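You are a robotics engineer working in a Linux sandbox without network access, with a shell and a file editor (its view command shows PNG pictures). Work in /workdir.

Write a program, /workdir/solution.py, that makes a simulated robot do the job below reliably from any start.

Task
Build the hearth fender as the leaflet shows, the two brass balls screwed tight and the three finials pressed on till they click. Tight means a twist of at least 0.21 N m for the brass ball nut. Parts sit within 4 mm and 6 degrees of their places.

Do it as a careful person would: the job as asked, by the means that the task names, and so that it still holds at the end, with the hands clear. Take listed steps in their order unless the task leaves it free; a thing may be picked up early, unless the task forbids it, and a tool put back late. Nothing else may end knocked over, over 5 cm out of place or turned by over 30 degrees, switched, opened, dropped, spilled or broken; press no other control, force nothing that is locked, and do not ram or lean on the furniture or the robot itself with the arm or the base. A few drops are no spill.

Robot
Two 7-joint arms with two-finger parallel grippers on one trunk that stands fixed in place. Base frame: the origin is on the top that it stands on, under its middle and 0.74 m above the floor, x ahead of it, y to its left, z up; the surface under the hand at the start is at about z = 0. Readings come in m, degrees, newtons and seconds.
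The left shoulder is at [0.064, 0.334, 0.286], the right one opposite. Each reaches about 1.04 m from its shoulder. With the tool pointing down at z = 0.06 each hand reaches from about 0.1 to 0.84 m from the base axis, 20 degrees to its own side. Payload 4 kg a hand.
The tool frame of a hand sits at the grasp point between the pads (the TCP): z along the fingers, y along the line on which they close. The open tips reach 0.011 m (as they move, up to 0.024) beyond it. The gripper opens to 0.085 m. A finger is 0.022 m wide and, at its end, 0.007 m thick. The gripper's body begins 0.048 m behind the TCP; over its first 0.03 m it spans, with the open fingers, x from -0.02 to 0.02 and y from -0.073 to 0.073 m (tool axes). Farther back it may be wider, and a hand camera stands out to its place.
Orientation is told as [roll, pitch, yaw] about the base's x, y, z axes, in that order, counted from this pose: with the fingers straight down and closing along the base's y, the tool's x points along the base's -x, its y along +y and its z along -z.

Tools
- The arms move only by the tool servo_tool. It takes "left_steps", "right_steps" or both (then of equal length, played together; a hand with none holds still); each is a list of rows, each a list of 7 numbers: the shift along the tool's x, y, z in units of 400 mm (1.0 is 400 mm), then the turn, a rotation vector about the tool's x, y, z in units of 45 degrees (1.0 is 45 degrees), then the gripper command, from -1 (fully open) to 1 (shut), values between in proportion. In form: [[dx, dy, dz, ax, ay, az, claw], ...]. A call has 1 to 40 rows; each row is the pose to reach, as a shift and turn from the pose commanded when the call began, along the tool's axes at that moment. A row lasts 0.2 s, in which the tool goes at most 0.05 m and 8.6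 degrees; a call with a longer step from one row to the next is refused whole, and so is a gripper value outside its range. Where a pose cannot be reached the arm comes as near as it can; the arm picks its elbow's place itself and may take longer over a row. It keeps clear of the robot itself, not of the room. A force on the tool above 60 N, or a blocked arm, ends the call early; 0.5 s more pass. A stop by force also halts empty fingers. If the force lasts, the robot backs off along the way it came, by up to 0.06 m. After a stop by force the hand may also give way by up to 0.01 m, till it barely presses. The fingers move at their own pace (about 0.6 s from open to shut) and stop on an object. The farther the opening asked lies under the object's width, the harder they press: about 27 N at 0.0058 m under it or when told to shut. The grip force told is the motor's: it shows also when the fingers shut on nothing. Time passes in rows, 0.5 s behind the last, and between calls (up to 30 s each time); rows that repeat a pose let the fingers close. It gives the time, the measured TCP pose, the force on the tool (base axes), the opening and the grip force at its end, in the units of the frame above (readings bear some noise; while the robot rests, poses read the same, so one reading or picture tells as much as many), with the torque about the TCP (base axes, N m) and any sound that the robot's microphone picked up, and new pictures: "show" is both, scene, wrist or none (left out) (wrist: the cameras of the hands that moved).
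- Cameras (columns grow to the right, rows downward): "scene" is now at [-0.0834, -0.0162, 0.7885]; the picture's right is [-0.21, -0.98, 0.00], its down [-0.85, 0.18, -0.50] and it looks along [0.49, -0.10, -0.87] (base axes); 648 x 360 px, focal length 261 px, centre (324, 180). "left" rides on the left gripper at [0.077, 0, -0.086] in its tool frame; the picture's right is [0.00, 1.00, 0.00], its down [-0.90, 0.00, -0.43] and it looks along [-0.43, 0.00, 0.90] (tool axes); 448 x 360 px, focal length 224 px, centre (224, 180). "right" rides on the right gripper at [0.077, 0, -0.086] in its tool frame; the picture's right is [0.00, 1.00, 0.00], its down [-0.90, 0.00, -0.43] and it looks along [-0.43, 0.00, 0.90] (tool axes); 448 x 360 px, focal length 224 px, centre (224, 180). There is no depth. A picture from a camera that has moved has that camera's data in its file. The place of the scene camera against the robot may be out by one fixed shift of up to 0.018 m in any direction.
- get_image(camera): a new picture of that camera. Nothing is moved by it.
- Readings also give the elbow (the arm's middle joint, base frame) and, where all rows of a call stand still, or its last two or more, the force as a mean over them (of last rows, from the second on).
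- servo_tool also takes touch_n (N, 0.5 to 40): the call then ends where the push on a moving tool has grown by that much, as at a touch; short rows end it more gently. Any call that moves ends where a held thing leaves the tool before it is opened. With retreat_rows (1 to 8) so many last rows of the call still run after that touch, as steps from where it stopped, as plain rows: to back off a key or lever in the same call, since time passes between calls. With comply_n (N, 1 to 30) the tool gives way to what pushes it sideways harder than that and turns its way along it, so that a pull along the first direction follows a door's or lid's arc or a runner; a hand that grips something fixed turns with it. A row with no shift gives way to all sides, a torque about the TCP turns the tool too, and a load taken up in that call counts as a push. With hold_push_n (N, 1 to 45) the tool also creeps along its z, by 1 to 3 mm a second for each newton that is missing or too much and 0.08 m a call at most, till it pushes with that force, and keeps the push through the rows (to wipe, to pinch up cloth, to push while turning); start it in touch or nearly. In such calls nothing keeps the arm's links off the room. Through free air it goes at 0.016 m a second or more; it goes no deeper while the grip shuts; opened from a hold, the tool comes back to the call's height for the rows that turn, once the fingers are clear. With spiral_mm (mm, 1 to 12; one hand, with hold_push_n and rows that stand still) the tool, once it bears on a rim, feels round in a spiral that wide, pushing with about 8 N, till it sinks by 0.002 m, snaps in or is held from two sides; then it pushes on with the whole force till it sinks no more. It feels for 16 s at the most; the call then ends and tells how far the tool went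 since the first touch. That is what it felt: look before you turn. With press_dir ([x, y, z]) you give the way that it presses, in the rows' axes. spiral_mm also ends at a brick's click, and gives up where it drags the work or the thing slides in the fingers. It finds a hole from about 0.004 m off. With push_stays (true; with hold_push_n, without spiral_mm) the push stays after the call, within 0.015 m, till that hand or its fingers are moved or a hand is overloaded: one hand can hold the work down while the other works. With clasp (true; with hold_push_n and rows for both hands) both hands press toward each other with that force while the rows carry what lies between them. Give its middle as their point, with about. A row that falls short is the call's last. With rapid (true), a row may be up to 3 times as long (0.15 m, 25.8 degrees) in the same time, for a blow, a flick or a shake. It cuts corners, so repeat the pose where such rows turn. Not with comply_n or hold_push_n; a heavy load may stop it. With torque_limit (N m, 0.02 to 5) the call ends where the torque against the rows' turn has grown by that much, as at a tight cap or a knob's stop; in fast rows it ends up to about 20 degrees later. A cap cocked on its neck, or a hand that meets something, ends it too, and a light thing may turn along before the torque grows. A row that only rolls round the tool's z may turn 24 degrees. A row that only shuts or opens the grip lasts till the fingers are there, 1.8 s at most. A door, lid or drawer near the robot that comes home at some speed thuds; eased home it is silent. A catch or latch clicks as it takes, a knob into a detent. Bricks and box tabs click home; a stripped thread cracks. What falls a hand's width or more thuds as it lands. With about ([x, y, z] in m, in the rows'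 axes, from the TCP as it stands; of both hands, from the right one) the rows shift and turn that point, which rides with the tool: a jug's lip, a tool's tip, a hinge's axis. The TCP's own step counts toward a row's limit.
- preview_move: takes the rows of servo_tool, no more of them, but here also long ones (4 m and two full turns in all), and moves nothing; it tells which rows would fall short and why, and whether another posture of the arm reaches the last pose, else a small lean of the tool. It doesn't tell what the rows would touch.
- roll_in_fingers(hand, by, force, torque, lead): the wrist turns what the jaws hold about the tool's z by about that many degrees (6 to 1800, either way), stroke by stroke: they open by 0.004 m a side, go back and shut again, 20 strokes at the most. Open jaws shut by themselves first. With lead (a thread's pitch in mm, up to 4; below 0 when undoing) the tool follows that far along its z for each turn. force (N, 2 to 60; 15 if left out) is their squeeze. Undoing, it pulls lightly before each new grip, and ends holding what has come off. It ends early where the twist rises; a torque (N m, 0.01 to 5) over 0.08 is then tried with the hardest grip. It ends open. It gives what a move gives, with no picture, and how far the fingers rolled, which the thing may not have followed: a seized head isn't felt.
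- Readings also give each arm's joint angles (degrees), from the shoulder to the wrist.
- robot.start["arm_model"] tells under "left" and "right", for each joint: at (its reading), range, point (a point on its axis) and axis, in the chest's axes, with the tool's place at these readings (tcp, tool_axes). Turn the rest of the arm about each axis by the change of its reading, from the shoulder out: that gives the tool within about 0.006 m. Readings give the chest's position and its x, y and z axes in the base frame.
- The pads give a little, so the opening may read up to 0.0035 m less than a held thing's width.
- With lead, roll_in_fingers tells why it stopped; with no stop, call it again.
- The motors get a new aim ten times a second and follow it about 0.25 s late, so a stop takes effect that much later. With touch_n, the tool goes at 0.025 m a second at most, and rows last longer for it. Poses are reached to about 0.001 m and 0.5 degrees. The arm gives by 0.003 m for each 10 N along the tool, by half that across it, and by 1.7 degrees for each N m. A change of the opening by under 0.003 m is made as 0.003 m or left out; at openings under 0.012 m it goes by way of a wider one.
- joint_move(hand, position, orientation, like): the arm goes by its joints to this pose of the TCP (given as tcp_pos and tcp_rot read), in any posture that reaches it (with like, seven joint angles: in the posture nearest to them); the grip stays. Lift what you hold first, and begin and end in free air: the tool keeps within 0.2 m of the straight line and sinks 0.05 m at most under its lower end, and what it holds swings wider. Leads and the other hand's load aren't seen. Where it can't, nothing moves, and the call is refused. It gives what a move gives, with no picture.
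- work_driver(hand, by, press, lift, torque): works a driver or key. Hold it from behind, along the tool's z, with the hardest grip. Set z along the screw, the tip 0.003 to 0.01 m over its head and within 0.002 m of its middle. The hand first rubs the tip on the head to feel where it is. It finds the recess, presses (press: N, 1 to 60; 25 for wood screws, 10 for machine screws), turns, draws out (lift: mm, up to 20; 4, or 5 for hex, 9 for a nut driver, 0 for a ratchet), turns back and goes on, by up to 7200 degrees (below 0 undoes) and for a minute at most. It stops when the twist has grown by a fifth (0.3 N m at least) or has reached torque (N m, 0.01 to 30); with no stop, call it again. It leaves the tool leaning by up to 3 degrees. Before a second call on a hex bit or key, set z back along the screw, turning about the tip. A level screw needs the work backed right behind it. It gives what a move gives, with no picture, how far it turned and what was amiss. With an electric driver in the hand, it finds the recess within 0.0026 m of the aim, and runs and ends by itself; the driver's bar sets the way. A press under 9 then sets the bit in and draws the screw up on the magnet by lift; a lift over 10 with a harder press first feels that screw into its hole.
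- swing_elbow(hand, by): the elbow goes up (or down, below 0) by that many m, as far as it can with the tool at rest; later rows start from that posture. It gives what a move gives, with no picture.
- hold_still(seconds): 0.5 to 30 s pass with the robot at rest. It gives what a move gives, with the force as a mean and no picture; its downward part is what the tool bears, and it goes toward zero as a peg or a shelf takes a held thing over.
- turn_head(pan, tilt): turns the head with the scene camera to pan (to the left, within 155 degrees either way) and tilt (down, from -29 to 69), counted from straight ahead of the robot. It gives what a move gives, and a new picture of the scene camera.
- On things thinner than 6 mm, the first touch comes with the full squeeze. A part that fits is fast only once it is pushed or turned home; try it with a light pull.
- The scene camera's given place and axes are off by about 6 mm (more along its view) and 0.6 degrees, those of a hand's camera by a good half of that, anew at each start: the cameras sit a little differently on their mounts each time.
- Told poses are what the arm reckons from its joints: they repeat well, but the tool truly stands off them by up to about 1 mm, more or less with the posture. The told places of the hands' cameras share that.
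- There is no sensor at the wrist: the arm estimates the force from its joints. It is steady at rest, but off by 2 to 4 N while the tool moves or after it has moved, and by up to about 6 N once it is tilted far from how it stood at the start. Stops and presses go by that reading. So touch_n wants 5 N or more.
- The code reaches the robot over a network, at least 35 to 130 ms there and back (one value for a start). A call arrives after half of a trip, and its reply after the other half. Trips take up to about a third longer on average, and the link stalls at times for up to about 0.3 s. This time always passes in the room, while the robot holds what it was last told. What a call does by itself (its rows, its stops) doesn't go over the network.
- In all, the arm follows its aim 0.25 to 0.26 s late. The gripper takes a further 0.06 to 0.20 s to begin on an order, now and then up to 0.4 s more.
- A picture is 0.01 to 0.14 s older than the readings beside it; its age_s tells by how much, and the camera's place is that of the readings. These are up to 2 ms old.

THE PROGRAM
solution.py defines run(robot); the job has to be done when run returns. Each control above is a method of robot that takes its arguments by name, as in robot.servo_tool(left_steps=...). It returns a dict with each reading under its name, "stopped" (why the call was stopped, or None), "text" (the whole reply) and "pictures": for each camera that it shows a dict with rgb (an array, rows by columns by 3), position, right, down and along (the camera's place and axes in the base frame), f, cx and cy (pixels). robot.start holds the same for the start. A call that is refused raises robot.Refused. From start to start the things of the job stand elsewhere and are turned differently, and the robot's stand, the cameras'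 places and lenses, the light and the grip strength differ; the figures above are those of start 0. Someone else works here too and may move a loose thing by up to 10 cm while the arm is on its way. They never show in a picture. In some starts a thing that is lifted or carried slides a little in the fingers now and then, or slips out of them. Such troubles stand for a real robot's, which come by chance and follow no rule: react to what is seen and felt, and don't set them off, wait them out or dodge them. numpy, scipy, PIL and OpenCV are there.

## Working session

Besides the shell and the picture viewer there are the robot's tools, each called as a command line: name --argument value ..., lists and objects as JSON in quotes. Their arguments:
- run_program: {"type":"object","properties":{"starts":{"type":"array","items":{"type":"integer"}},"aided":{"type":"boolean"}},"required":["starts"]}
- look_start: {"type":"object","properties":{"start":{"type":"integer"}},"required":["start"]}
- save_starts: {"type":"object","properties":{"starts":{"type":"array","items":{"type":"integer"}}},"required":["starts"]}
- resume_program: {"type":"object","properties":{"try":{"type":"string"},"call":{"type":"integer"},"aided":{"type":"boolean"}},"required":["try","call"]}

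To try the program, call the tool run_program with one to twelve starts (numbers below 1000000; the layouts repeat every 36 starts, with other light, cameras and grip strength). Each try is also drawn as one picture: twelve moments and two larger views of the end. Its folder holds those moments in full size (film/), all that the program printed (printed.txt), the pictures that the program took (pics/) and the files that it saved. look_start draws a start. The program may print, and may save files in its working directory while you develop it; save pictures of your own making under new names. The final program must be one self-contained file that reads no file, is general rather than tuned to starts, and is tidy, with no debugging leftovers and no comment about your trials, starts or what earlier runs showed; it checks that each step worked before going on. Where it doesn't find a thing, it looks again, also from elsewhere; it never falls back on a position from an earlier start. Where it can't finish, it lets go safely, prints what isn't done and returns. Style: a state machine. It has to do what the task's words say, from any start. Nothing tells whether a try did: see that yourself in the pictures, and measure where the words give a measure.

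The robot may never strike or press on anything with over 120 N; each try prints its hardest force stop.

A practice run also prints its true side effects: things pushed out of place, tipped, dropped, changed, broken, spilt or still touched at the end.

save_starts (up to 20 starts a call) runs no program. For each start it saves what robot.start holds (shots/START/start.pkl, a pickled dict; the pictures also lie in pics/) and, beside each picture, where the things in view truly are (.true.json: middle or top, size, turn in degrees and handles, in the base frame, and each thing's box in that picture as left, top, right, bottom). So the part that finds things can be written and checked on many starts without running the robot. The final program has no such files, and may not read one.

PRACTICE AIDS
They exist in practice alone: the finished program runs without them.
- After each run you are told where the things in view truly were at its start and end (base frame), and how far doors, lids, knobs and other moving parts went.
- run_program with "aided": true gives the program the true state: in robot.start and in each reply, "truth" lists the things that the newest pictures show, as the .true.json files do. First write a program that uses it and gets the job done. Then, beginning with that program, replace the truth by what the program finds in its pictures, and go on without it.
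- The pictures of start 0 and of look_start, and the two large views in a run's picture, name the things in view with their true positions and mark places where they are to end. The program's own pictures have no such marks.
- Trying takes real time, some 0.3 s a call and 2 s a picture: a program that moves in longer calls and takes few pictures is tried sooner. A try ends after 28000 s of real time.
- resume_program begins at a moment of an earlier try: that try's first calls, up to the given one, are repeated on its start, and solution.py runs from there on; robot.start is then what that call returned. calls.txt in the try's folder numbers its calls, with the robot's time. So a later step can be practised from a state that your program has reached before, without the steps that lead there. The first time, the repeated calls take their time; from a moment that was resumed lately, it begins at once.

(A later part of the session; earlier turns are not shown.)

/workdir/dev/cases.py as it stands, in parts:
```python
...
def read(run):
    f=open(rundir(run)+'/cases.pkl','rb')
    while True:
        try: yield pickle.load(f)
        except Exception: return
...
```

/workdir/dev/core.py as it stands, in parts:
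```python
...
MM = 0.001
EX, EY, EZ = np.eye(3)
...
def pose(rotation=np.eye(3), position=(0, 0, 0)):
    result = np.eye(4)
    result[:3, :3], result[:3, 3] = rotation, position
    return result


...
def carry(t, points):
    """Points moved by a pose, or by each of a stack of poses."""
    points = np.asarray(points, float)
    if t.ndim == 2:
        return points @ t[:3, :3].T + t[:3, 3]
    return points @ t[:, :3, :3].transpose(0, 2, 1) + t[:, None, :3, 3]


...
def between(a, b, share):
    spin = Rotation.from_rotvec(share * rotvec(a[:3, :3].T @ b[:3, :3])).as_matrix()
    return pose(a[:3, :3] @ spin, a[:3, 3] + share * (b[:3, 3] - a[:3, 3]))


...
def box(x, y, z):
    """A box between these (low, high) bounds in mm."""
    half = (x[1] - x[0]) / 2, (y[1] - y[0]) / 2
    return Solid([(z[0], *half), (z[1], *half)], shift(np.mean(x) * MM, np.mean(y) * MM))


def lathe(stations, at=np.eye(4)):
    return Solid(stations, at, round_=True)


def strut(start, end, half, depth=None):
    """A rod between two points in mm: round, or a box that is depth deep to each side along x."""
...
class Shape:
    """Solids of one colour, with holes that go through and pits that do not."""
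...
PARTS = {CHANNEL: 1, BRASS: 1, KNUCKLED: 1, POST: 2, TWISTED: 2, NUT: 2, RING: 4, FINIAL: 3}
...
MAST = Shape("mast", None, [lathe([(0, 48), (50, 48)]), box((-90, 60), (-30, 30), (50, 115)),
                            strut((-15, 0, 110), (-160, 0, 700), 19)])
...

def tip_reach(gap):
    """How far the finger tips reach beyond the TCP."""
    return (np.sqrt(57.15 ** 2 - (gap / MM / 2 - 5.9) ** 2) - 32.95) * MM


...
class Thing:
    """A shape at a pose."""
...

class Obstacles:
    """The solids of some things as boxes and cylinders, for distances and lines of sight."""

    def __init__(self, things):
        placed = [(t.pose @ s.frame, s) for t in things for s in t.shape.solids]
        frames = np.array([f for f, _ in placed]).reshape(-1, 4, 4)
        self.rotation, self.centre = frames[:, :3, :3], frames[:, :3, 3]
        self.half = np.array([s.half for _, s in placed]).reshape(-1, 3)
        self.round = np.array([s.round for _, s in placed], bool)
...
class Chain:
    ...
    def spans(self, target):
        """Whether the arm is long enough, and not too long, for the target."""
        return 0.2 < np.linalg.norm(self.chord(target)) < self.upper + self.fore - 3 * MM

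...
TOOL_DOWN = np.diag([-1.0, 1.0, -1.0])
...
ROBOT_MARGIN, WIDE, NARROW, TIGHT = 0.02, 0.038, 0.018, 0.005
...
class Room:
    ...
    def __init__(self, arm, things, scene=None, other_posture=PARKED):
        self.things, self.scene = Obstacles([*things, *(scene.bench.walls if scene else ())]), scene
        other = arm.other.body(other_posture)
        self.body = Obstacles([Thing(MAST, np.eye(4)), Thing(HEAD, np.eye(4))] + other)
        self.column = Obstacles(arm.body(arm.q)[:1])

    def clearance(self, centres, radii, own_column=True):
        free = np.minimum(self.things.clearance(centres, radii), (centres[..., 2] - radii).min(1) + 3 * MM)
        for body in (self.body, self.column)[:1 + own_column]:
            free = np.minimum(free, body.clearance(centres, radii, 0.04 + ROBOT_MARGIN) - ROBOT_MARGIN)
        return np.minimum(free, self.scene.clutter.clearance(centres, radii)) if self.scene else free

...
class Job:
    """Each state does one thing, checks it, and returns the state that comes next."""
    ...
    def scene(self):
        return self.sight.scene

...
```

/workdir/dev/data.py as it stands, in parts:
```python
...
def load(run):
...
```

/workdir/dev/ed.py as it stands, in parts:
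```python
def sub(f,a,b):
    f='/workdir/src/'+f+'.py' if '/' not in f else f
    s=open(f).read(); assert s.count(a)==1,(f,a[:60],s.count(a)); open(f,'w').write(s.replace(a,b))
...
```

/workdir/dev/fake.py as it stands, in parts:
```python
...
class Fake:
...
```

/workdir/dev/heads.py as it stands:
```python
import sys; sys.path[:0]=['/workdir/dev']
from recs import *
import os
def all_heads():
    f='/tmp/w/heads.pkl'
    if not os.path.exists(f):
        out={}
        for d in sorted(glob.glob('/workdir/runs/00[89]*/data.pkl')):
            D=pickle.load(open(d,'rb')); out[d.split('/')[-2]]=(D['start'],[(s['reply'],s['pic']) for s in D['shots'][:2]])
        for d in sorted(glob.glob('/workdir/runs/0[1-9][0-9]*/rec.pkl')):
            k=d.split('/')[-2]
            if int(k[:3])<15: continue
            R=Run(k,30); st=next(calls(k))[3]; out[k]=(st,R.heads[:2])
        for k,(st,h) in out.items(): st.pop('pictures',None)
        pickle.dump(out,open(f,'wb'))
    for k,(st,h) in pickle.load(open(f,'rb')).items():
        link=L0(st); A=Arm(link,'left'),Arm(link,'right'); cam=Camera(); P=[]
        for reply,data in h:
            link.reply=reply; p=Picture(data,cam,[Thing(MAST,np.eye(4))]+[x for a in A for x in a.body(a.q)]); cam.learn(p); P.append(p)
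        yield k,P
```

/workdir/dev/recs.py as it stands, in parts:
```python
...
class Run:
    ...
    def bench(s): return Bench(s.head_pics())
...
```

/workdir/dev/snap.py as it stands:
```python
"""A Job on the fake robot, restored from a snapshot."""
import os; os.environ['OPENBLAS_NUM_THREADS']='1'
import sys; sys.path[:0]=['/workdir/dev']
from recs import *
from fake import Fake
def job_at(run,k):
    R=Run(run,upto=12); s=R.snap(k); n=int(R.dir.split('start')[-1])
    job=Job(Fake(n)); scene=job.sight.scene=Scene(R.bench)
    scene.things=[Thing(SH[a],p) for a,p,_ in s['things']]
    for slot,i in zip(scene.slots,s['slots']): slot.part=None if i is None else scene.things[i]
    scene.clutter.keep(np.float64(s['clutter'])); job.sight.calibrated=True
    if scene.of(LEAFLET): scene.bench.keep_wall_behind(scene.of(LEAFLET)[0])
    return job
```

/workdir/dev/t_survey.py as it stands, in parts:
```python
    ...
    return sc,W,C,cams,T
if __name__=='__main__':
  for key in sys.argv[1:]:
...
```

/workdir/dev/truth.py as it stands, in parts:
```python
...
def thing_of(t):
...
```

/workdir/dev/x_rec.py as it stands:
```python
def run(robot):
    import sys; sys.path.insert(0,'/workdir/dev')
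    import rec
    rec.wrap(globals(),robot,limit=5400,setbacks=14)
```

run_program --starts '[121]' --aided true

```text
start 121: the program ran to its end; ended at 60 s after 98 calls; force stops 0; side effects: none; picture: runs/021_start121/film.png
truly, at the start (base frame, m): fender base middle [0.519, -0.006, 0.023], turned -179.0 degrees; collared post middle [0.876, -0.011, 0.106], turned 178.0 degrees; knuckled bar middle [0.63, -0.15, 0.015], turned 113.0 degrees; twisted bar middle [0.78, -0.007, 0.106], turned 178.0 degrees; collared post middle [0.828, -0.009, 0.106], turned 178.0 degrees; channel rail middle [0.617, 0.222, 0.006], turned 38.0 degrees; brass rail middle [0.542, -0.131, 0.004], turned 179.0 degrees; forged ring middle [0.14, -0.017, 0.023], turned 85.0 degrees; forged ring middle [0.314, -0.032, 0.023], turned -32.0 degrees; forged ring middle [0.07, 0.046, 0.023], turned 108.0 degrees; forged ring middle [0.165, -0.104, 0.023], turned 128.0 degrees; brass ball nut middle [0.037, 0.106, 0.018], turned 152.0 degrees; bud finial middle [0.309, -0.083, 0.012], turned -6.0 degrees; bud finial middle [0.253, -0.124, 0.012], turned 77.0 degrees; bud finial middle [0.19, 0.222, 0.012], turned -2.0 degrees; brass ball nut middle [0.216, 0.156, 0.018], turned 89.0 degrees
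truly, at the end (base frame, m): fender base middle [0.519, -0.006, 0.023], turned -179.0 degrees; collared post middle [0.876, -0.011, 0.106], turned 178.0 degrees; knuckled bar middle [0.63, -0.15, 0.015], turned 113.0 degrees; collared post middle [0.828, -0.009, 0.106], turned 178.0 degrees; channel rail middle [0.617, 0.222, 0.006], turned 38.0 degrees; brass rail middle [0.542, -0.131, 0.004], turned 179.0 degrees; forged ring middle [0.14, -0.017, 0.023], turned 85.0 degrees; forged ring middle [0.314, -0.032, 0.023], turned -32.0 degrees; forged ring middle [0.07, 0.046, 0.023], turned 108.0 degrees; forged ring middle [0.165, -0.104, 0.023], turned 128.0 degrees; brass ball nut middle [0.037, 0.106, 0.018], turned 152.0 degrees; bud finial middle [0.309, -0.083, 0.012], turned -6.0 degrees; bud finial middle [0.253, -0.124, 0.012], turned 77.0 degrees; bud finial middle [0.19, 0.222, 0.012], turned -2.0 degrees; ring block middle [0.215, 0.08, 0.008], turned 180.0 degrees
left face 30 no posture [-0.262  0.825 -0.5  ]
left face 30 no posture [ 0.262 -0.825  0.5  ]
left face 45 no posture [-0.214  0.674 -0.707]
left face 45 no posture [ 0.214 -0.674  0.707]
left face 60 no posture [-0.151  0.476 -0.866]
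left face 60 no posture [ 0.151 -0.476  0.866]
right diam 15 0 toolx [ 0.921  0.293 -0.259] 15:ok 14:ok 14:ok 12:ok 11:ok 9:ok 5:ok 1:ok -3:ok -7:ok -9:ok | 
right diam 15 0.03 toolx [ 0.921  0.293 -0.259] 25:ok 22:ok 18:ok 14:ok 10:ok 6:ok 3:ok 0:ok -4:ok -7:ok -10:x | right hand would fall short: row 2 (row 2: the arm would meet the robot's body; short by 0.005 m and 0.0 degrees; no clear posture reaches the last pose from here; it does with the tool turned by [-7.0, -13.0, 3.0] degrees about the base axes)
right diam 15 0 toolx [-0.921 -0.293  0.259] 15:ok 15:ok 15:ok 15:ok 12:ok 9:ok 5:ok 1:ok -3:ok -7:x | right hand would fall short: row 2 (row 2: the arm would meet the robot's body; short by 0.004 m and 0.0 degrees; no clear posture reaches the last pose from here; it does with the tool turned by [-14.0, -4.0, 4.0] degrees about the base axes)
right diam 15 0.03 toolx [-0.921 -0.293  0.259] 25:ok 22:ok 18:ok 14:ok 10:ok 6:ok 3:ok 0:ok -4:ok -7:ok -10:x | right hand would fall short: row 2 (row 2: the arm would meet the robot's body; short by 0.005 m and 0.0 degrees; no clear posture reaches the last pose from here; it does with the tool turned by [-14.0, -4.0, 4.0] degrees about the base axes)
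right diam 35 0 toolx [ 0.781  0.248 -0.574] 36:ok 33:ok 30:ok 27:ok 23:ok 19:ok 15:ok 11:ok 7:ok 3:ok -1:x | right hand would fall short: row 2 (row 2: the arm would meet the robot's body; short by 0.004 m and 0.0 degrees; no clear posture reaches the last pose from here; it does with the tool turned by [4.0, -14.0, 0.0] degrees about the base axes)
right diam 35 0.03 toolx [ 0.781  0.248 -0.574] 24:ok 21:ok 17:ok 13:ok 9:ok 5:ok 2:ok -2:ok -4:ok -7:ok -7:ok | 
right diam 35 0 toolx [-0.781 -0.248  0.574] 36:ok 33:ok 30:ok 27:ok 23:ok 19:ok 15:ok 11:ok 7:ok 3:ok -1:ok | 
right diam 35 0.03 toolx [-0.781 -0.248  0.574] 24:ok 21:ok 17:ok 13:ok 9:ok 5:ok 2:ok -2:ok -4:ok -7:ok -7:ok |
```

```bash
cd /workdir && grep -n "own_column\|\.column\|MAST\|HEAD" src/*.py
```

```text
src/a_geometry.py:66:    return pose(np.column_stack([np.cross(y, z), y, z]), position)
src/b1_shapes.py:9:        rim = (np.column_stack([np.cos(phases), np.sin(phases)]) if round_
src/b1_shapes.py:11:        self.faces = [carry(at, np.column_stack([rim * row[1:], np.full(len(rim), row[0])]))
src/b1_shapes.py:37:        return np.vstack([np.column_stack([carry(self.frame, centres), np.full(len(centres), radius)]),
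src/b1_shapes.py:38:                          np.column_stack([corners, np.zeros(len(corners))])])
src/b1_shapes.py:128:MAST = Shape("mast", None, [lathe([(0, 48), (50, 48)]), box((-90, 60), (-30, 30), (50, 115)),
src/b1_shapes.py:130:HEAD = Shape("head", None, [box((-250, -50), (-100, 100), (700, 860))])
src/b2_kinematics.py:88:        q = np.vstack([np.column_stack([a, bend, b]) for a in zyz(first) for b in zyz(last)])
src/c1_pictures.py:53:        axes = np.column_stack([data["right"], data["down"], data["along"]])
src/c2_fitting.py:119:        push = np.column_stack([self.normals, -sideways]) * picture.focal / local[:, 2:]
src/c3_search.py:10:    plane = np.column_stack([cell * EX, cell * EY, np.append(corner, height) - picture.eye])
src/c3_search.py:35:        self.low, self.high = np.column_stack([ends, sides])
src/c3_search.py:37:        bounds = np.column_stack([self.low + 0.02, self.high - 0.02]) / MM
src/c3_search.py:54:        return corner + self.STEP * np.column_stack([columns, rows]), (slopes / (strength[..., None] + 0.03))[rows, columns]
src/c3_search.py:319:    size_and_place = np.column_stack([np.ones(len(ways)), ways[:, :2]])
src/c3_search.py:399:        self.keep(np.column_stack([corner + CELL * np.column_stack([column, row]), self.HEIGHTS[level]]))
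src/e_arm.py:4:CAMERA_MOUNT = pose(np.column_stack([EY, unit((-0.9027, 0, -0.4302)), unit((-0.4302, 0, 0.9027))]),
src/e_arm.py:20:        self.body = Obstacles([Thing(MAST, np.eye(4)), Thing(HEAD, np.eye(4))] + other)
src/e_arm.py:21:        self.column = Obstacles(arm.body(arm.q)[:1])
src/e_arm.py:23:    def clearance(self, centres, radii, own_column=True):
src/e_arm.py:25:        for body in (self.body, self.column)[:1 + own_column]:
src/e_arm.py:30:        return (any(solids.hides(eye, point[None]).any() for solids in (self.things, self.body, self.column))
src/e_arm.py:92:        free = room.clearance(np.hstack([upper[:, 2:], fore[:, 1:]]), radii, own_column=False)
src/e_arm.py:122:            groups.append(np.column_stack([carry(self.load.pose, load[:, :3]), load[:, 3]]))
src/e_arm.py:148:            return np.column_stack([self.link_clearance(q, room), *(room.around(group, poses) for group in groups)])
src/f_plans.py:226:        free = np.minimum(Obstacles(self.others + [Thing(MAST, np.eye(4))]).clearance(stalks, np.zeros(3), 0.1),
src/g_sight.py:36:        robot = arm.in_own_picture() + arm.other.body(arm.other.q) + [Thing(MAST, np.eye(4))]
src/g_sight.py:41:        robot = [Thing(MAST, np.eye(4))] + [part for arm in self.arms for part in arm.body(arm.q)]
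```

```bash
cd /workdir && cat > /tmp/w/e3.py <<'EOF'
import sys; sys.path[:0]=['/workdir/dev']
from ed import *
between('b1_shapes','MAST = Shape','\n\ndef tip_reach','')
sub('b1_shapes','''class Obstacles:''','''MAST = Thing(Shape("mast", None, [lathe([(0, 48), (50, 48)]), box((-90, 60), (-30, 30), (50, 115)),
                                  strut((-15, 0, 110), (-160, 0, 700), 19)]), np.eye(4))
HEAD = Thing(Shape("head", None, [box((-250, -50), (-100, 100), (700, 860))]), np.eye(4))


class Obstacles:''')
between('e_arm','        self.things, self.scene = Obstacles','        return np.minimum(free, self.scene.clutter','''        self.things, self.scene = Obstacles([*things, MAST, *(scene.bench.walls if scene else ())]), scene
        self.body = Obstacles([HEAD] + arm.other.body(other_posture))
        self.column, self.mast = Obstacles(arm.body(arm.q)[:1]), Obstacles([MAST])

    def clearance(self, centres, radii, of_links=False):
        free = np.minimum(self.things.clearance(centres, radii), (centres[..., 2] - radii).min(1) + 3 * MM)
        for body in (self.body, self.mast if of_links else self.column):
            free = np.minimum(free, body.clearance(centres, radii, 0.04 + ROBOT_MARGIN) - ROBOT_MARGIN)
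''')
sub('e_arm','own_column=False','of_links=True')
sub('f_plans','[Thing(MAST, np.eye(4))]','[MAST]')
s=open('/workdir/src/g_sight.py').read().replace('[Thing(MAST, np.eye(4))]','[MAST]'); open('/workdir/src/g_sight.py','w').write(s)
EOF
python3 /tmp/w/e3.py; sed -n 122,136p src/b1_shapes.py; python3 dev/build.py dev/x_rec.py; grep -n "MAST\|HEAD" dev/*.py | grep -v core.py; cat dev/truth.py; ls shots | head -50 | tr '\n' ' '; ls shots/23 shots/23/pics; python3 -c "
import json,glob
f=sorted(glob.glob('/workdir/shots/23/pics/*.true.json'))[0]; print(open(f).read()[:900])"
```

```text
LEAFLET = Shape("leaflet", "iron", [strut((0, 1, 1), (0, 152, 264), 1, 210), box((-210, 210), (0, 193), (0, 1))])
BARS, RAILS, ROUND = (POST, TWISTED, KNUCKLED), (CHANNEL, BRASS), (RING, NUT, FINIAL)
FIXTURES = {BASE: 1, LEAFLET: 2, RACK: 1, RING_BLOCK: 1}
PARTS = {CHANNEL: 1, BRASS: 1, KNUCKLED: 1, POST: 2, TWISTED: 2, NUT: 2, RING: 4, FINIAL: 3}

FULL_GAP = 0.0853


def tip_reach(gap):
    """How far the finger tips reach beyond the TCP."""
    return (np.sqrt(57.15 ** 2 - (gap / MM / 2 - 5.9) ** 2) - 32.95) * MM


@functools.cache
def hand_shape(gap_mm):
dev/data.py:12:        parts=[Thing(MAST,np.eye(4))]
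dev/heads.py:19:            link.reply=reply; p=Picture(data,cam,[Thing(MAST,np.eye(4))]+[x for a in A for x in a.body(a.q)]); cam.learn(p); P.append(p)
dev/recs.py:33:            s.link.reply=reply; p=Picture(data,s.cams['scene'],[Thing(MAST,np.eye(4))]+[x for a in s.arms.values() for x in a.body(a.q)]); p.camera.learn(p); P.append(p)
dev/recs.py:43:        p=Picture(data,s.cams[side],a.in_own_picture()+a.other.body(a.other.q)+[Thing(MAST,np.eye(4))],s.bench); p.n=n; p.side=side
from core import *
SH={s.name:s for s in (BASE,POST,TWISTED,KNUCKLED,CHANNEL,BRASS,RING,NUT,FINIAL,RACK,RING_BLOCK)}
def thing_of(t):
    n=t['name']; c=np.array(t['centre'],float); yaw=t['yaw']; tilt=t['tilt']
    if n=='fender leaflet':
        p=shift(c[0],c[1],0)@turn(EZ,yaw)@shift(y=-0.0965); return Thing(LEAFLET,p)
    if n not in SH:
        s=np.array(t['size'])/2/MM
        return Thing(Shape(n,None,[box((-s[0],s[0]),(-s[1],s[1]),(-s[2],s[2]))]),shift(*c)@turn(EZ,yaw))
    sh=SH[n]; R=turn(EZ,yaw)
    if sh is RING: R=R@turn(EX,90) if t['foot_top_z'][1]>0.03 else R
    elif sh is FINIAL and tilt>30: R=turn(EZ,yaw+180)@turn(EY,tilt)
    elif sh in BARS and tilt>30: R=turn(EZ,yaw-90)@turn(EY,tilt)
    return Thing(sh,shift(*c)@R@shift(*-sh.middle))
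0 1 10 11 12 13 14 15 16 17 18 19 2 20 21 22 23 24 25 26 27 28 29 3 30 31 32 33 34 35 4 5 6 7 8 9 shots/23:
pics
start.pkl

shots/23/pics:
000_left.json
000_left.png
000_left.true.json
000_right.json
000_right.png
000_right.true.json
000_scene.json
000_scene.png
000_scene.true.json
{"time_s": 0.0, "things": [{"name": "fender base", "centre": [0.529, -0.012, 0.023], "size": [0.29, 0.138, 0.046], "yaw": 179.0, "tilt": 0, "foot_top_z": [0.0, 0.046], "box": [0, 80, 105, 238]}, {"name": "collared post", "centre": [0.871, 0.012, 0.106], "size": [0.022, 0.022, 0.196], "yaw": 165.0, "tilt": 0, "foot_top_z": [0.008, 0.204]}, {"name": "twisted bar", "centre": [0.917, -0.001, 0.106], "size": [0.015, 0.015, 0.197], "yaw": 165.0, "tilt": 0, "foot_top_z": [0.008, 0.205]}, {"name": "knuckled bar", "centre": [0.39, 0.241, 0.015], "size": [0.03, 0.03, 0.197], "yaw": -108.0, "tilt": 96, "foot_top_z": [-0.012, 0.041], "box": [167, 15, 204, 144]}, {"name": "twisted bar", "centre": [0.778, 0.037, 0.106], "size": [0.015, 0.015, 0.197], "yaw": 165.0, "tilt": 0, "foot_top_z": [0.008, 0.205], "box": [54, 333, 69, 358]}, {"name": "collared post", "centre": [0.825, 0.025, 0.106], "size": [0.
```

```bash
cd /workdir && sed -i 's/\[Thing(MAST,np.eye(4))\]/[MAST]/' dev/data.py dev/heads.py dev/recs.py && cat > /tmp/w/far.py <<'EOF'
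import sys; sys.path[:0]=['/workdir/dev']
from snap import *
from truth import thing_of
import json,glob
np.set_printoptions(precision=3,suppress=True,linewidth=150)
def truths(n):
    T={}
    for f in glob.glob(f'/workdir/shots/{n}/pics/*.true.json'):
        for t in json.load(open(f))['things']: T[t['name'],tuple(t['centre'])]=t
    return list(T.values())
if __name__=='__main__':
  for n in range(36):
    T=truths(n); job=Job(Fake(n)); b=[thing_of(t) for t in T if t['name']=='fender base'][0]
    out=[]
    for x in (-120,120):
        p=carry(b.pose,(x*MM,0,0.198+0.0075+0.02+0.010-0.0235+0.012))
        best=[]
        for a in job.arms:
            h=0
            while h<0.2 and a.chain.spans(pose(TOOL_DOWN,p+h*EZ)): h+=0.005
            best.append(round(h*1000))
        out.append((p[:2],max(best)))
    print(n,len(T),sum(t['name'] in [s.name for s in PARTS] for t in T),*out)
EOF
python3 /tmp/w/far.py
```

```text
0 16 14 (array([ 0.356, -0.052]), 200) (array([ 0.352, -0.292]), 200)
1 16 15 (array([0.36 , 0.185]), 200) (array([ 0.36 , -0.055]), 200)
2 16 15 (array([ 0.381, -0.202]), 200) (array([ 0.381, -0.442]), 200)
3 16 15 (array([0.36 , 0.185]), 200) (array([ 0.36 , -0.055]), 200)
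4 16 15 (array([ 0.363, -0.071]), 200) (array([ 0.359, -0.311]), 200)
5 16 15 (array([0.346, 0.183]), 200) (array([ 0.35 , -0.057]), 200)
6 16 15 (array([0.335, 0.185]), 200) (array([ 0.319, -0.055]), 200)
7 16 15 (array([0.36 , 0.185]), 200) (array([ 0.36 , -0.055]), 200)
8 16 15 (array([ 0.638, -0.025]), 85) (array([ 0.398, -0.033]), 200)
9 16 15 (array([0.36 , 0.285]), 200) (array([0.36 , 0.045]), 200)
10 16 15 (array([0.362, 0.295]), 200) (array([0.346, 0.055]), 200)
11 16 13 (array([ 0.347, -0.107]), 200) (array([ 0.335, -0.347]), 200)
12 16 15 (array([ 0.352, -0.14 ]), 200) (array([0.382, 0.098]), 200)
13 16 15 (array([ 0.639, -0.004]), 60) (array([ 0.399, -0.008]), 200)
14 16 15 (array([ 0.62 , -0.006]), 95) (array([ 0.38 , -0.014]), 200)
15 16 15 (array([0.367, 0.176]), 200) (array([ 0.347, -0.064]), 200)
16 16 15 (array([0.339, 0.176]), 200) (array([ 0.355, -0.064]), 200)
17 16 15 (array([0.332, 0.188]), 200) (array([ 0.302, -0.05 ]), 200)
18 16 15 (array([ 0.359, -0.165]), 200) (array([ 0.343, -0.405]), 200)
19 16 15 (array([ 0.651, -0.03 ]), 65) (array([ 0.411, -0.03 ]), 200)
20 16 14 (array([ 0.37 , -0.161]), 200) (array([ 0.37 , -0.401]), 200)
21 16 15 (array([0.316, 0.181]), 200) (array([ 0.342, -0.057]), 200)
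22 16 15 (array([ 0.36 , -0.165]), 200) (array([ 0.36 , -0.405]), 200)
23 16 15 (array([ 0.649, -0.014]), 55) (array([ 0.409, -0.01 ]), 200)
24 16 15 (array([0.339, 0.075]), 200) (array([ 0.365, -0.163]), 200)
25 16 15 (array([ 0.344, -0.149]), 200) (array([0.34 , 0.091]), 200)
26 16 15 (array([ 0.362, -0.236]), 200) (array([ 0.366, -0.476]), 200)
27 16 15 (array([0.372, 0.099]), 200) (array([ 0.384, -0.141]), 200)
28 16 15 (array([0.315, 0.179]), 200) (array([ 0.327, -0.061]), 200)
29 16 15 (array([0.379, 0.201]), 200) (array([ 0.363, -0.039]), 200)
30 16 15 (array([0.371, 0.267]), 200) (array([0.351, 0.027]), 200)
31 16 15 (array([ 0.292, -0.1  ]), 200) (array([0.3 , 0.14]), 200)
32 16 15 (array([0.388, 0.2  ]), 200) (array([ 0.362, -0.038]), 200)
33 16 15 (array([0.617, 0.028]), 120) (array([ 0.381, -0.018]), 200)
34 16 15 (array([0.36 , 0.185]), 200) (array([ 0.36 , -0.055]), 200)
35 16 15 (array([0.36 , 0.185]), 200) (array([ 0.36 , -0.055]), 200)
```

```bash
cd /workdir && cat /tmp/w/lg.sh; cat runs/020_start141/printed.txt | cut -c1-200 | head -40; cat dev/rec.py; cat dev/x_rec.py
```

```text
#!/bin/bash
# lg.sh run from to  (call numbers)
awk -v a=$2 -v b=$3 '/^  #[0-9]+/{n=substr($1,2)+0} n>=a&&n<=b' /workdir/runs/$1/log.txt | grep -v "^PRINT Setback\| pic \(left\|right\)$" | sed 's/stopped \(in row [0-9]* \)\?(\(left\|right\) hand): //; s/servo [lr] //; s/ cpu .*//; s/, / /g; s/touch_n.: /T/; s/hold_push_n.: /P/; s/[{}'"'"']//g; s/0\.\([0-9][0-9][0-9]\)/.\1/g' | cut -c1-${4:-140}
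placed 0 setbacks 3 cpu 85 real 1409 calls 365 mem 399
"""Development wrapper: records every call, logs states and fits, saves overlays."""
import pickle,time,os,sys,traceback,gzip,json
import numpy as np, cv2
def wrap(G,robot,**opt):
    log=open('log.txt','w'); rec=open('rec.pkl','wb'); n=[0]; t0=time.time()
    def L(*a): print(*a,file=log,flush=True)
    def r3(v,k=4): return np.round(np.asarray(v,float),k).tolist()
    if opt.get('before'):
        for k,c,a,r in opt['before']: pickle.dump((c,a,r) if k else r,rec); n[0]=k
    else: pickle.dump(robot.start,rec)
    G['LOG']=L
    Link=G['Link']; ask=Link.ask; state={}
    def ask2(self,control,**k):
        n[0]+=1
        try: r=ask(self,control,**k)
        except self.refused as e:
            L('  #%d'%n[0],control,'REFUSED',str(e)[:200]); pickle.dump((control,k,str(e)),rec); raise
        pickle.dump((control,k,dict(r)),rec); rec.flush()
        if r.get('truth'): state['truth']=r['truth']
        side=k.get('hand') or k.get('camera') or ('left' if 'left_steps' in k else 'right')
        ex=' / '.join(l for l in r['text'].split('\n') if not l.startswith(('left','right','time','chest','head','picture')))
        ex=ex.replace('the force on the tool changed by as much as was asked','TOUCH').replace("; the commanded pose now lies on the row's line, as far along as the tool got",'')[:200]
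        if control=='get_image': L('  #%d pic'%n[0],side)
        elif side+'_tcp_pos' in r and control!='turn_head':
            L('  #%d'%n[0],control[:5],side[0],'t%.0f'%r['time'],r[side+'_tcp_pos'],r[side+'_tcp_rot'],'F',r[side+'_contact_force'],'g',r[side+'_finger_gap'],{a:b for a,b in k.items() if a in('touch_n','hold_push_n','spiral_mm')} or '',ex)
        elif 'fall short' in r['text']: L('  #%d'%n[0],control,ex)
        return r
    Link.ask=ask2
    Pic=G['Picture']; init=Pic.__init__
    def init2(self,*a,**k): init(self,*a,**k); self.n=n[0]
    Pic.__init__=init2
    os.makedirs('ov',exist_ok=True); cv2.setNumThreads(1); G['print']=lambda *a:L('PRINT',*a)
    import tempfile,functools
    def spill(a):
        m=np.memmap(tempfile.TemporaryFile(dir='/tmp'),a.dtype,'w+',shape=a.shape); m[:]=a; return np.asarray(m)
    def spill_all(d):
        m=spill(np.stack(list(d.values()))); return dict(zip(d,m))
    for nm,how in(('colour',spill),('tones',spill_all)):
        prop=functools.cached_property(lambda self,f=getattr(Pic,nm).func,how=how:how(f(self))); prop.__set_name__(Pic,nm); setattr(Pic,nm,prop)
    def overlay(tag,p,things,others):
        im=cv2.resize(np.uint8(255*(p.rgb/255)**0.7),None,fx=2,fy=2,interpolation=cv2.INTER_CUBIC)
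        for t in things:
            o=G['Outline'](t,p,G['Obstacles']([x for x in (*things,*others) if x is not t]))
            for (u,v),k in zip((p.project(G['carry'](t.pose,o.points))+0.5)*2-0.5,o.outer):
                cv2.circle(im,(int(u*4),int(v*4)),2,(255,0,0) if k else (0,255,0),-1,shift=2)
        cv2.imwrite('ov/%04d_%s.jpg'%(p.n,tag),im[:,:,::-1])
    def terr(t):
        c=[np.array(x['centre']) for x in state.get('truth',[]) if t.shape.name in x['name']]
        return '' if not c else 'err '+str(r3(min((t.middle-x for x in c),key=np.linalg.norm)*1000,1))
    def desc(t): return '%s %s z%s %.2f'%(t.shape.name,r3(t.middle,3),r3(t.pose[:3,2],2),t.score)
    def delta(a,b): d=G['inverse'](a)@b; return '%s %s'%(r3(d[:3,3]*1000,1),r3(np.degrees(G['rotvec'](d[:3,:3])),1))
    Job,Sight,Scene=G['Job'],G['Sight'],G['Scene']
    def snapshot(job,name):
        s=job.scene
        if s and s.things:
            pickle.dump(dict(n=n[0],name=name,things=[(t.shape.name,t.pose,t.score) for t in s.things],slots=[s.things.index(x.part) if x.part else None for x in s.slots],
                clutter=np.float32(s.clutter.points),bench=(s.bench.axes,s.bench.low,s.bench.high,len(s.bench.walls)),cams={a.side:(a.camera.error,a.camera.bench_colour()) for a in job.arms},out=[a.side for a in job.sight.out]),gzip.open('snap_%04d.pkl'%n[0],'wb',1))
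    for name in 'begin survey choose study approach grip lift bring put_aside align insert thread withdraw screw unscrew click set_down release verify recover look_again'.split():
        def make(name,f):
            def g(self):
                L('==',name,'cpu %.0f real %.0f'%(time.process_time(),time.time()-t0))
                state['job']=self
                if time.time()-t0>opt.get('limit',2400) or state.get('setbacks',0)>opt.get('setbacks',8): raise TimeoutError('dev limit')
                if name=='choose':
                    snapshot(self,name)
                    if opt.get('stop') and opt['stop'](self): return None
                if name=='approach': planned=self.move.part.pose
                looked=bool(self.suspects)
                try: r=f(self)
                except G['Setback'] as e: L('!! SETBACK',e); state['setbacks']=state.get('setbacks',0)+1; raise
                finally:
                    if name=='approach' and 'pic' in state:
                        t=self.move.part; p=state.pop('pic'); overlay('pre',p,[t],self.scene.things)
                        L('  pre',desc(t),'support',r3(G['support']([t],p,self.scene.things),2),'like',r3(G['likeness'](t,[p],self.scene.things),2),'moved',delta(planned,t.pose),terr(t),r3(list(G['kind_evidence'](t,[p],self.scene.without(t,*self.scene.of(G['RACK']))).values()),2) if t.shape in G['BARS'] else '')
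                if (name=='survey' or name=='look_again' and looked) and self.scene:
                    for t in self.scene.without(*self.scene.mounted): L('   ',desc(t))
                    L('    clutter',len(self.scene.clutter.points),'cams',[delta(np.eye(4),a.camera.error) for a in self.arms])
                if name=='choose' and r==self.approach:
                    m=self.move; L('  move',desc(m.part),m.arm.side,'to',('slot %d'%self.scene.slots.index(m.slot)) if m.slot else r3(m.goal[:3,3],3),'cost %.1f'%m.cost,'grip',r3(m.grip[:3,3],3),'lean %.0f'%G['angle'](m.pick.poses[1][:3,2],[0,0,-1]),'open',m.pick.opening)
                    state.pop('pic',None)
                if name=='bring' and self.put: L('  put lean %.0f cost %.1f'%(G['angle'](self.put.poses[1][:3,2],[0,0,-1]),self.put.cost))
                if name in('insert','click','screw') and self.move.arm.load: L('  height %.1f'%(self.height()*1000))
                return r
            return g
        if hasattr(Job,name): setattr(Job,name,make(name,getattr(Job,name)))
    def patch(cls,name):
        def deco(g):
            f=getattr(cls,name); setattr(cls,name,lambda self,*a,**k:g(f,self,*a,**k))
        return deco
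    @patch(Sight,'picture')
    def _(f,self,*a,**k): state['pic']=p=f(self,*a,**k); return p
    def true_off(arm):
        h=arm.held; c=[x for x in state.get('truth',[]) if h.shape.name in x['name']]
        if not c: return None,None
        x=min(c,key=lambda x:np.linalg.norm(h.middle-x['centre']))
        if np.linalg.norm(h.middle-x['centre'])>0.06: return None,None
        return arm.tool[:3,:3].T@(x['centre']-h.middle),x
    def note(arm,tag):
        e,x=true_off(arm)
        if e is not None: L('  TRUE',tag,arm.load.shape.name,'in tool',r3(e*1000,1),'tilt',x['tilt'],'believed %.0f'%G['angle'](arm.held.pose[:3,2],[0,0,1]),'gap',arm.gap)
        return e
    def keep(kind,arm,p,**more):
        s=state['job'].scene
        pickle.dump(dict(kind=kind,n=p.n,side=arm.side,tool=arm.tool,gap=arm.gap,load=arm.load and (arm.load.shape.name,arm.load.pose),truth=state.get('truth'),
            things=[(t.shape.name,t.pose) for t in s.things],slots=[s.things.index(x.part) if x.part else None for x in s.slots],q=[a.q for a in state['job'].arms],
            error=arm.camera.error,colour=arm.camera.bench_colour(),**more),cases); cases.flush()
    cases=open('cases.pkl','wb')
    @patch(Sight,'fit_load')
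    def _(f,self,arm,p):
        keep('load',arm,p); e=note(arm,'side')
        if opt.get('true_load') and e is not None and np.hypot(e[0],e[2])>0.004:
            L('  AID: load corrected'); sh=arm.load.shape; mid=G['carry'](arm.load.pose,sh.middle); ax=arm.load.pose[:3,2]
            across=np.cross([0,1,0],ax); lever=mid@ax
            if sh in G['BARS'] and abs(lever)>0.02: arm.load.pose=G['shift'](*ax*(e@ax))@G['turn']([0,1,0],np.degrees(e@across/lever))@arm.load.pose
            else: arm.load.pose=G['shift'](e[0],0,e[2])@arm.load.pose
        a=arm.load.pose; s=f(self,arm,p); h=arm.held; overlay('load',p,[h],self.scene.things)
        L('  load','mid',r3((G['carry'](arm.load.pose,h.shape.middle)-G['carry'](a,h.shape.middle))*1000,1),'rot',r3(np.degrees(G['rotvec'](arm.load.pose[:3,:3]@a[:3,:3].T)),1),terr(h)); return s
    if opt.get('true_load'):
        for nm in('lift','release','screw','click'):
            def make2(nm,f):
                def g(self):
                    arm=self.move.arm; keep('before '+nm,arm,self.sight.picture(arm)); note(arm,'before '+nm); r=f(self)
                    if nm=='lift': keep('lifted',arm,self.sight.picture(arm)); note(arm,'lifted')
                    return r
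                return g
            setattr(Job,nm,make2(nm,getattr(Job,nm)))
    @patch(Sight,'watch_fender')
    def _(f,self,arm,p,guides):
        keep('fender',arm,p); note(arm,'over'); a=self.scene.base.pose; s=f(self,arm,p,guides); others=self.scene.without(*guides)+[arm.held]; overlay('fender',p,guides+[arm.held],others)
        L('  fender',s,r3(G['support'](guides,p,others),2),delta(a,self.scene.base.pose),terr(self.scene.base)); return s
    @patch(Scene,'sits')
    def _(f,self,slot,pics):
        s=f(self,slot,pics); overlay('sits',pics[-1],[slot.part],self.things); keep('sits',state['job'].arms[0],pics[0],pics=[p.n for p in pics],slot=self.slots.index(slot),errors=[a.camera.error for a in state['job'].arms],colours=[a.camera.bench_colour() for a in state['job'].arms])
        L('  sits',self.slots.index(slot),s,r3(G['likeness'](slot.part,pics,self.things),2),terr(slot.part)); return s
    try: opt.get('make',Job)(robot).run()
    except TimeoutError: L('DEV LIMIT'); print('dev limit')
    except Exception:
        L(traceback.format_exc()); print(traceback.format_exc()[-400:])
    import resource
    s=state['job'].scene; print('placed',sum(x.part is not None for x in s.slots) if s else 0,'setbacks',state.get('setbacks',0),end=' ')
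    print('cpu %.0f real %.0f calls %d mem %d'%(time.process_time(),time.time()-t0,n[0],resource.getrusage(0).ru_maxrss/1024))
def run(robot):
    import sys; sys.path.insert(0,'/workdir/dev')
    import rec
    rec.wrap(globals(),robot,limit=5400,setbacks=14)
```

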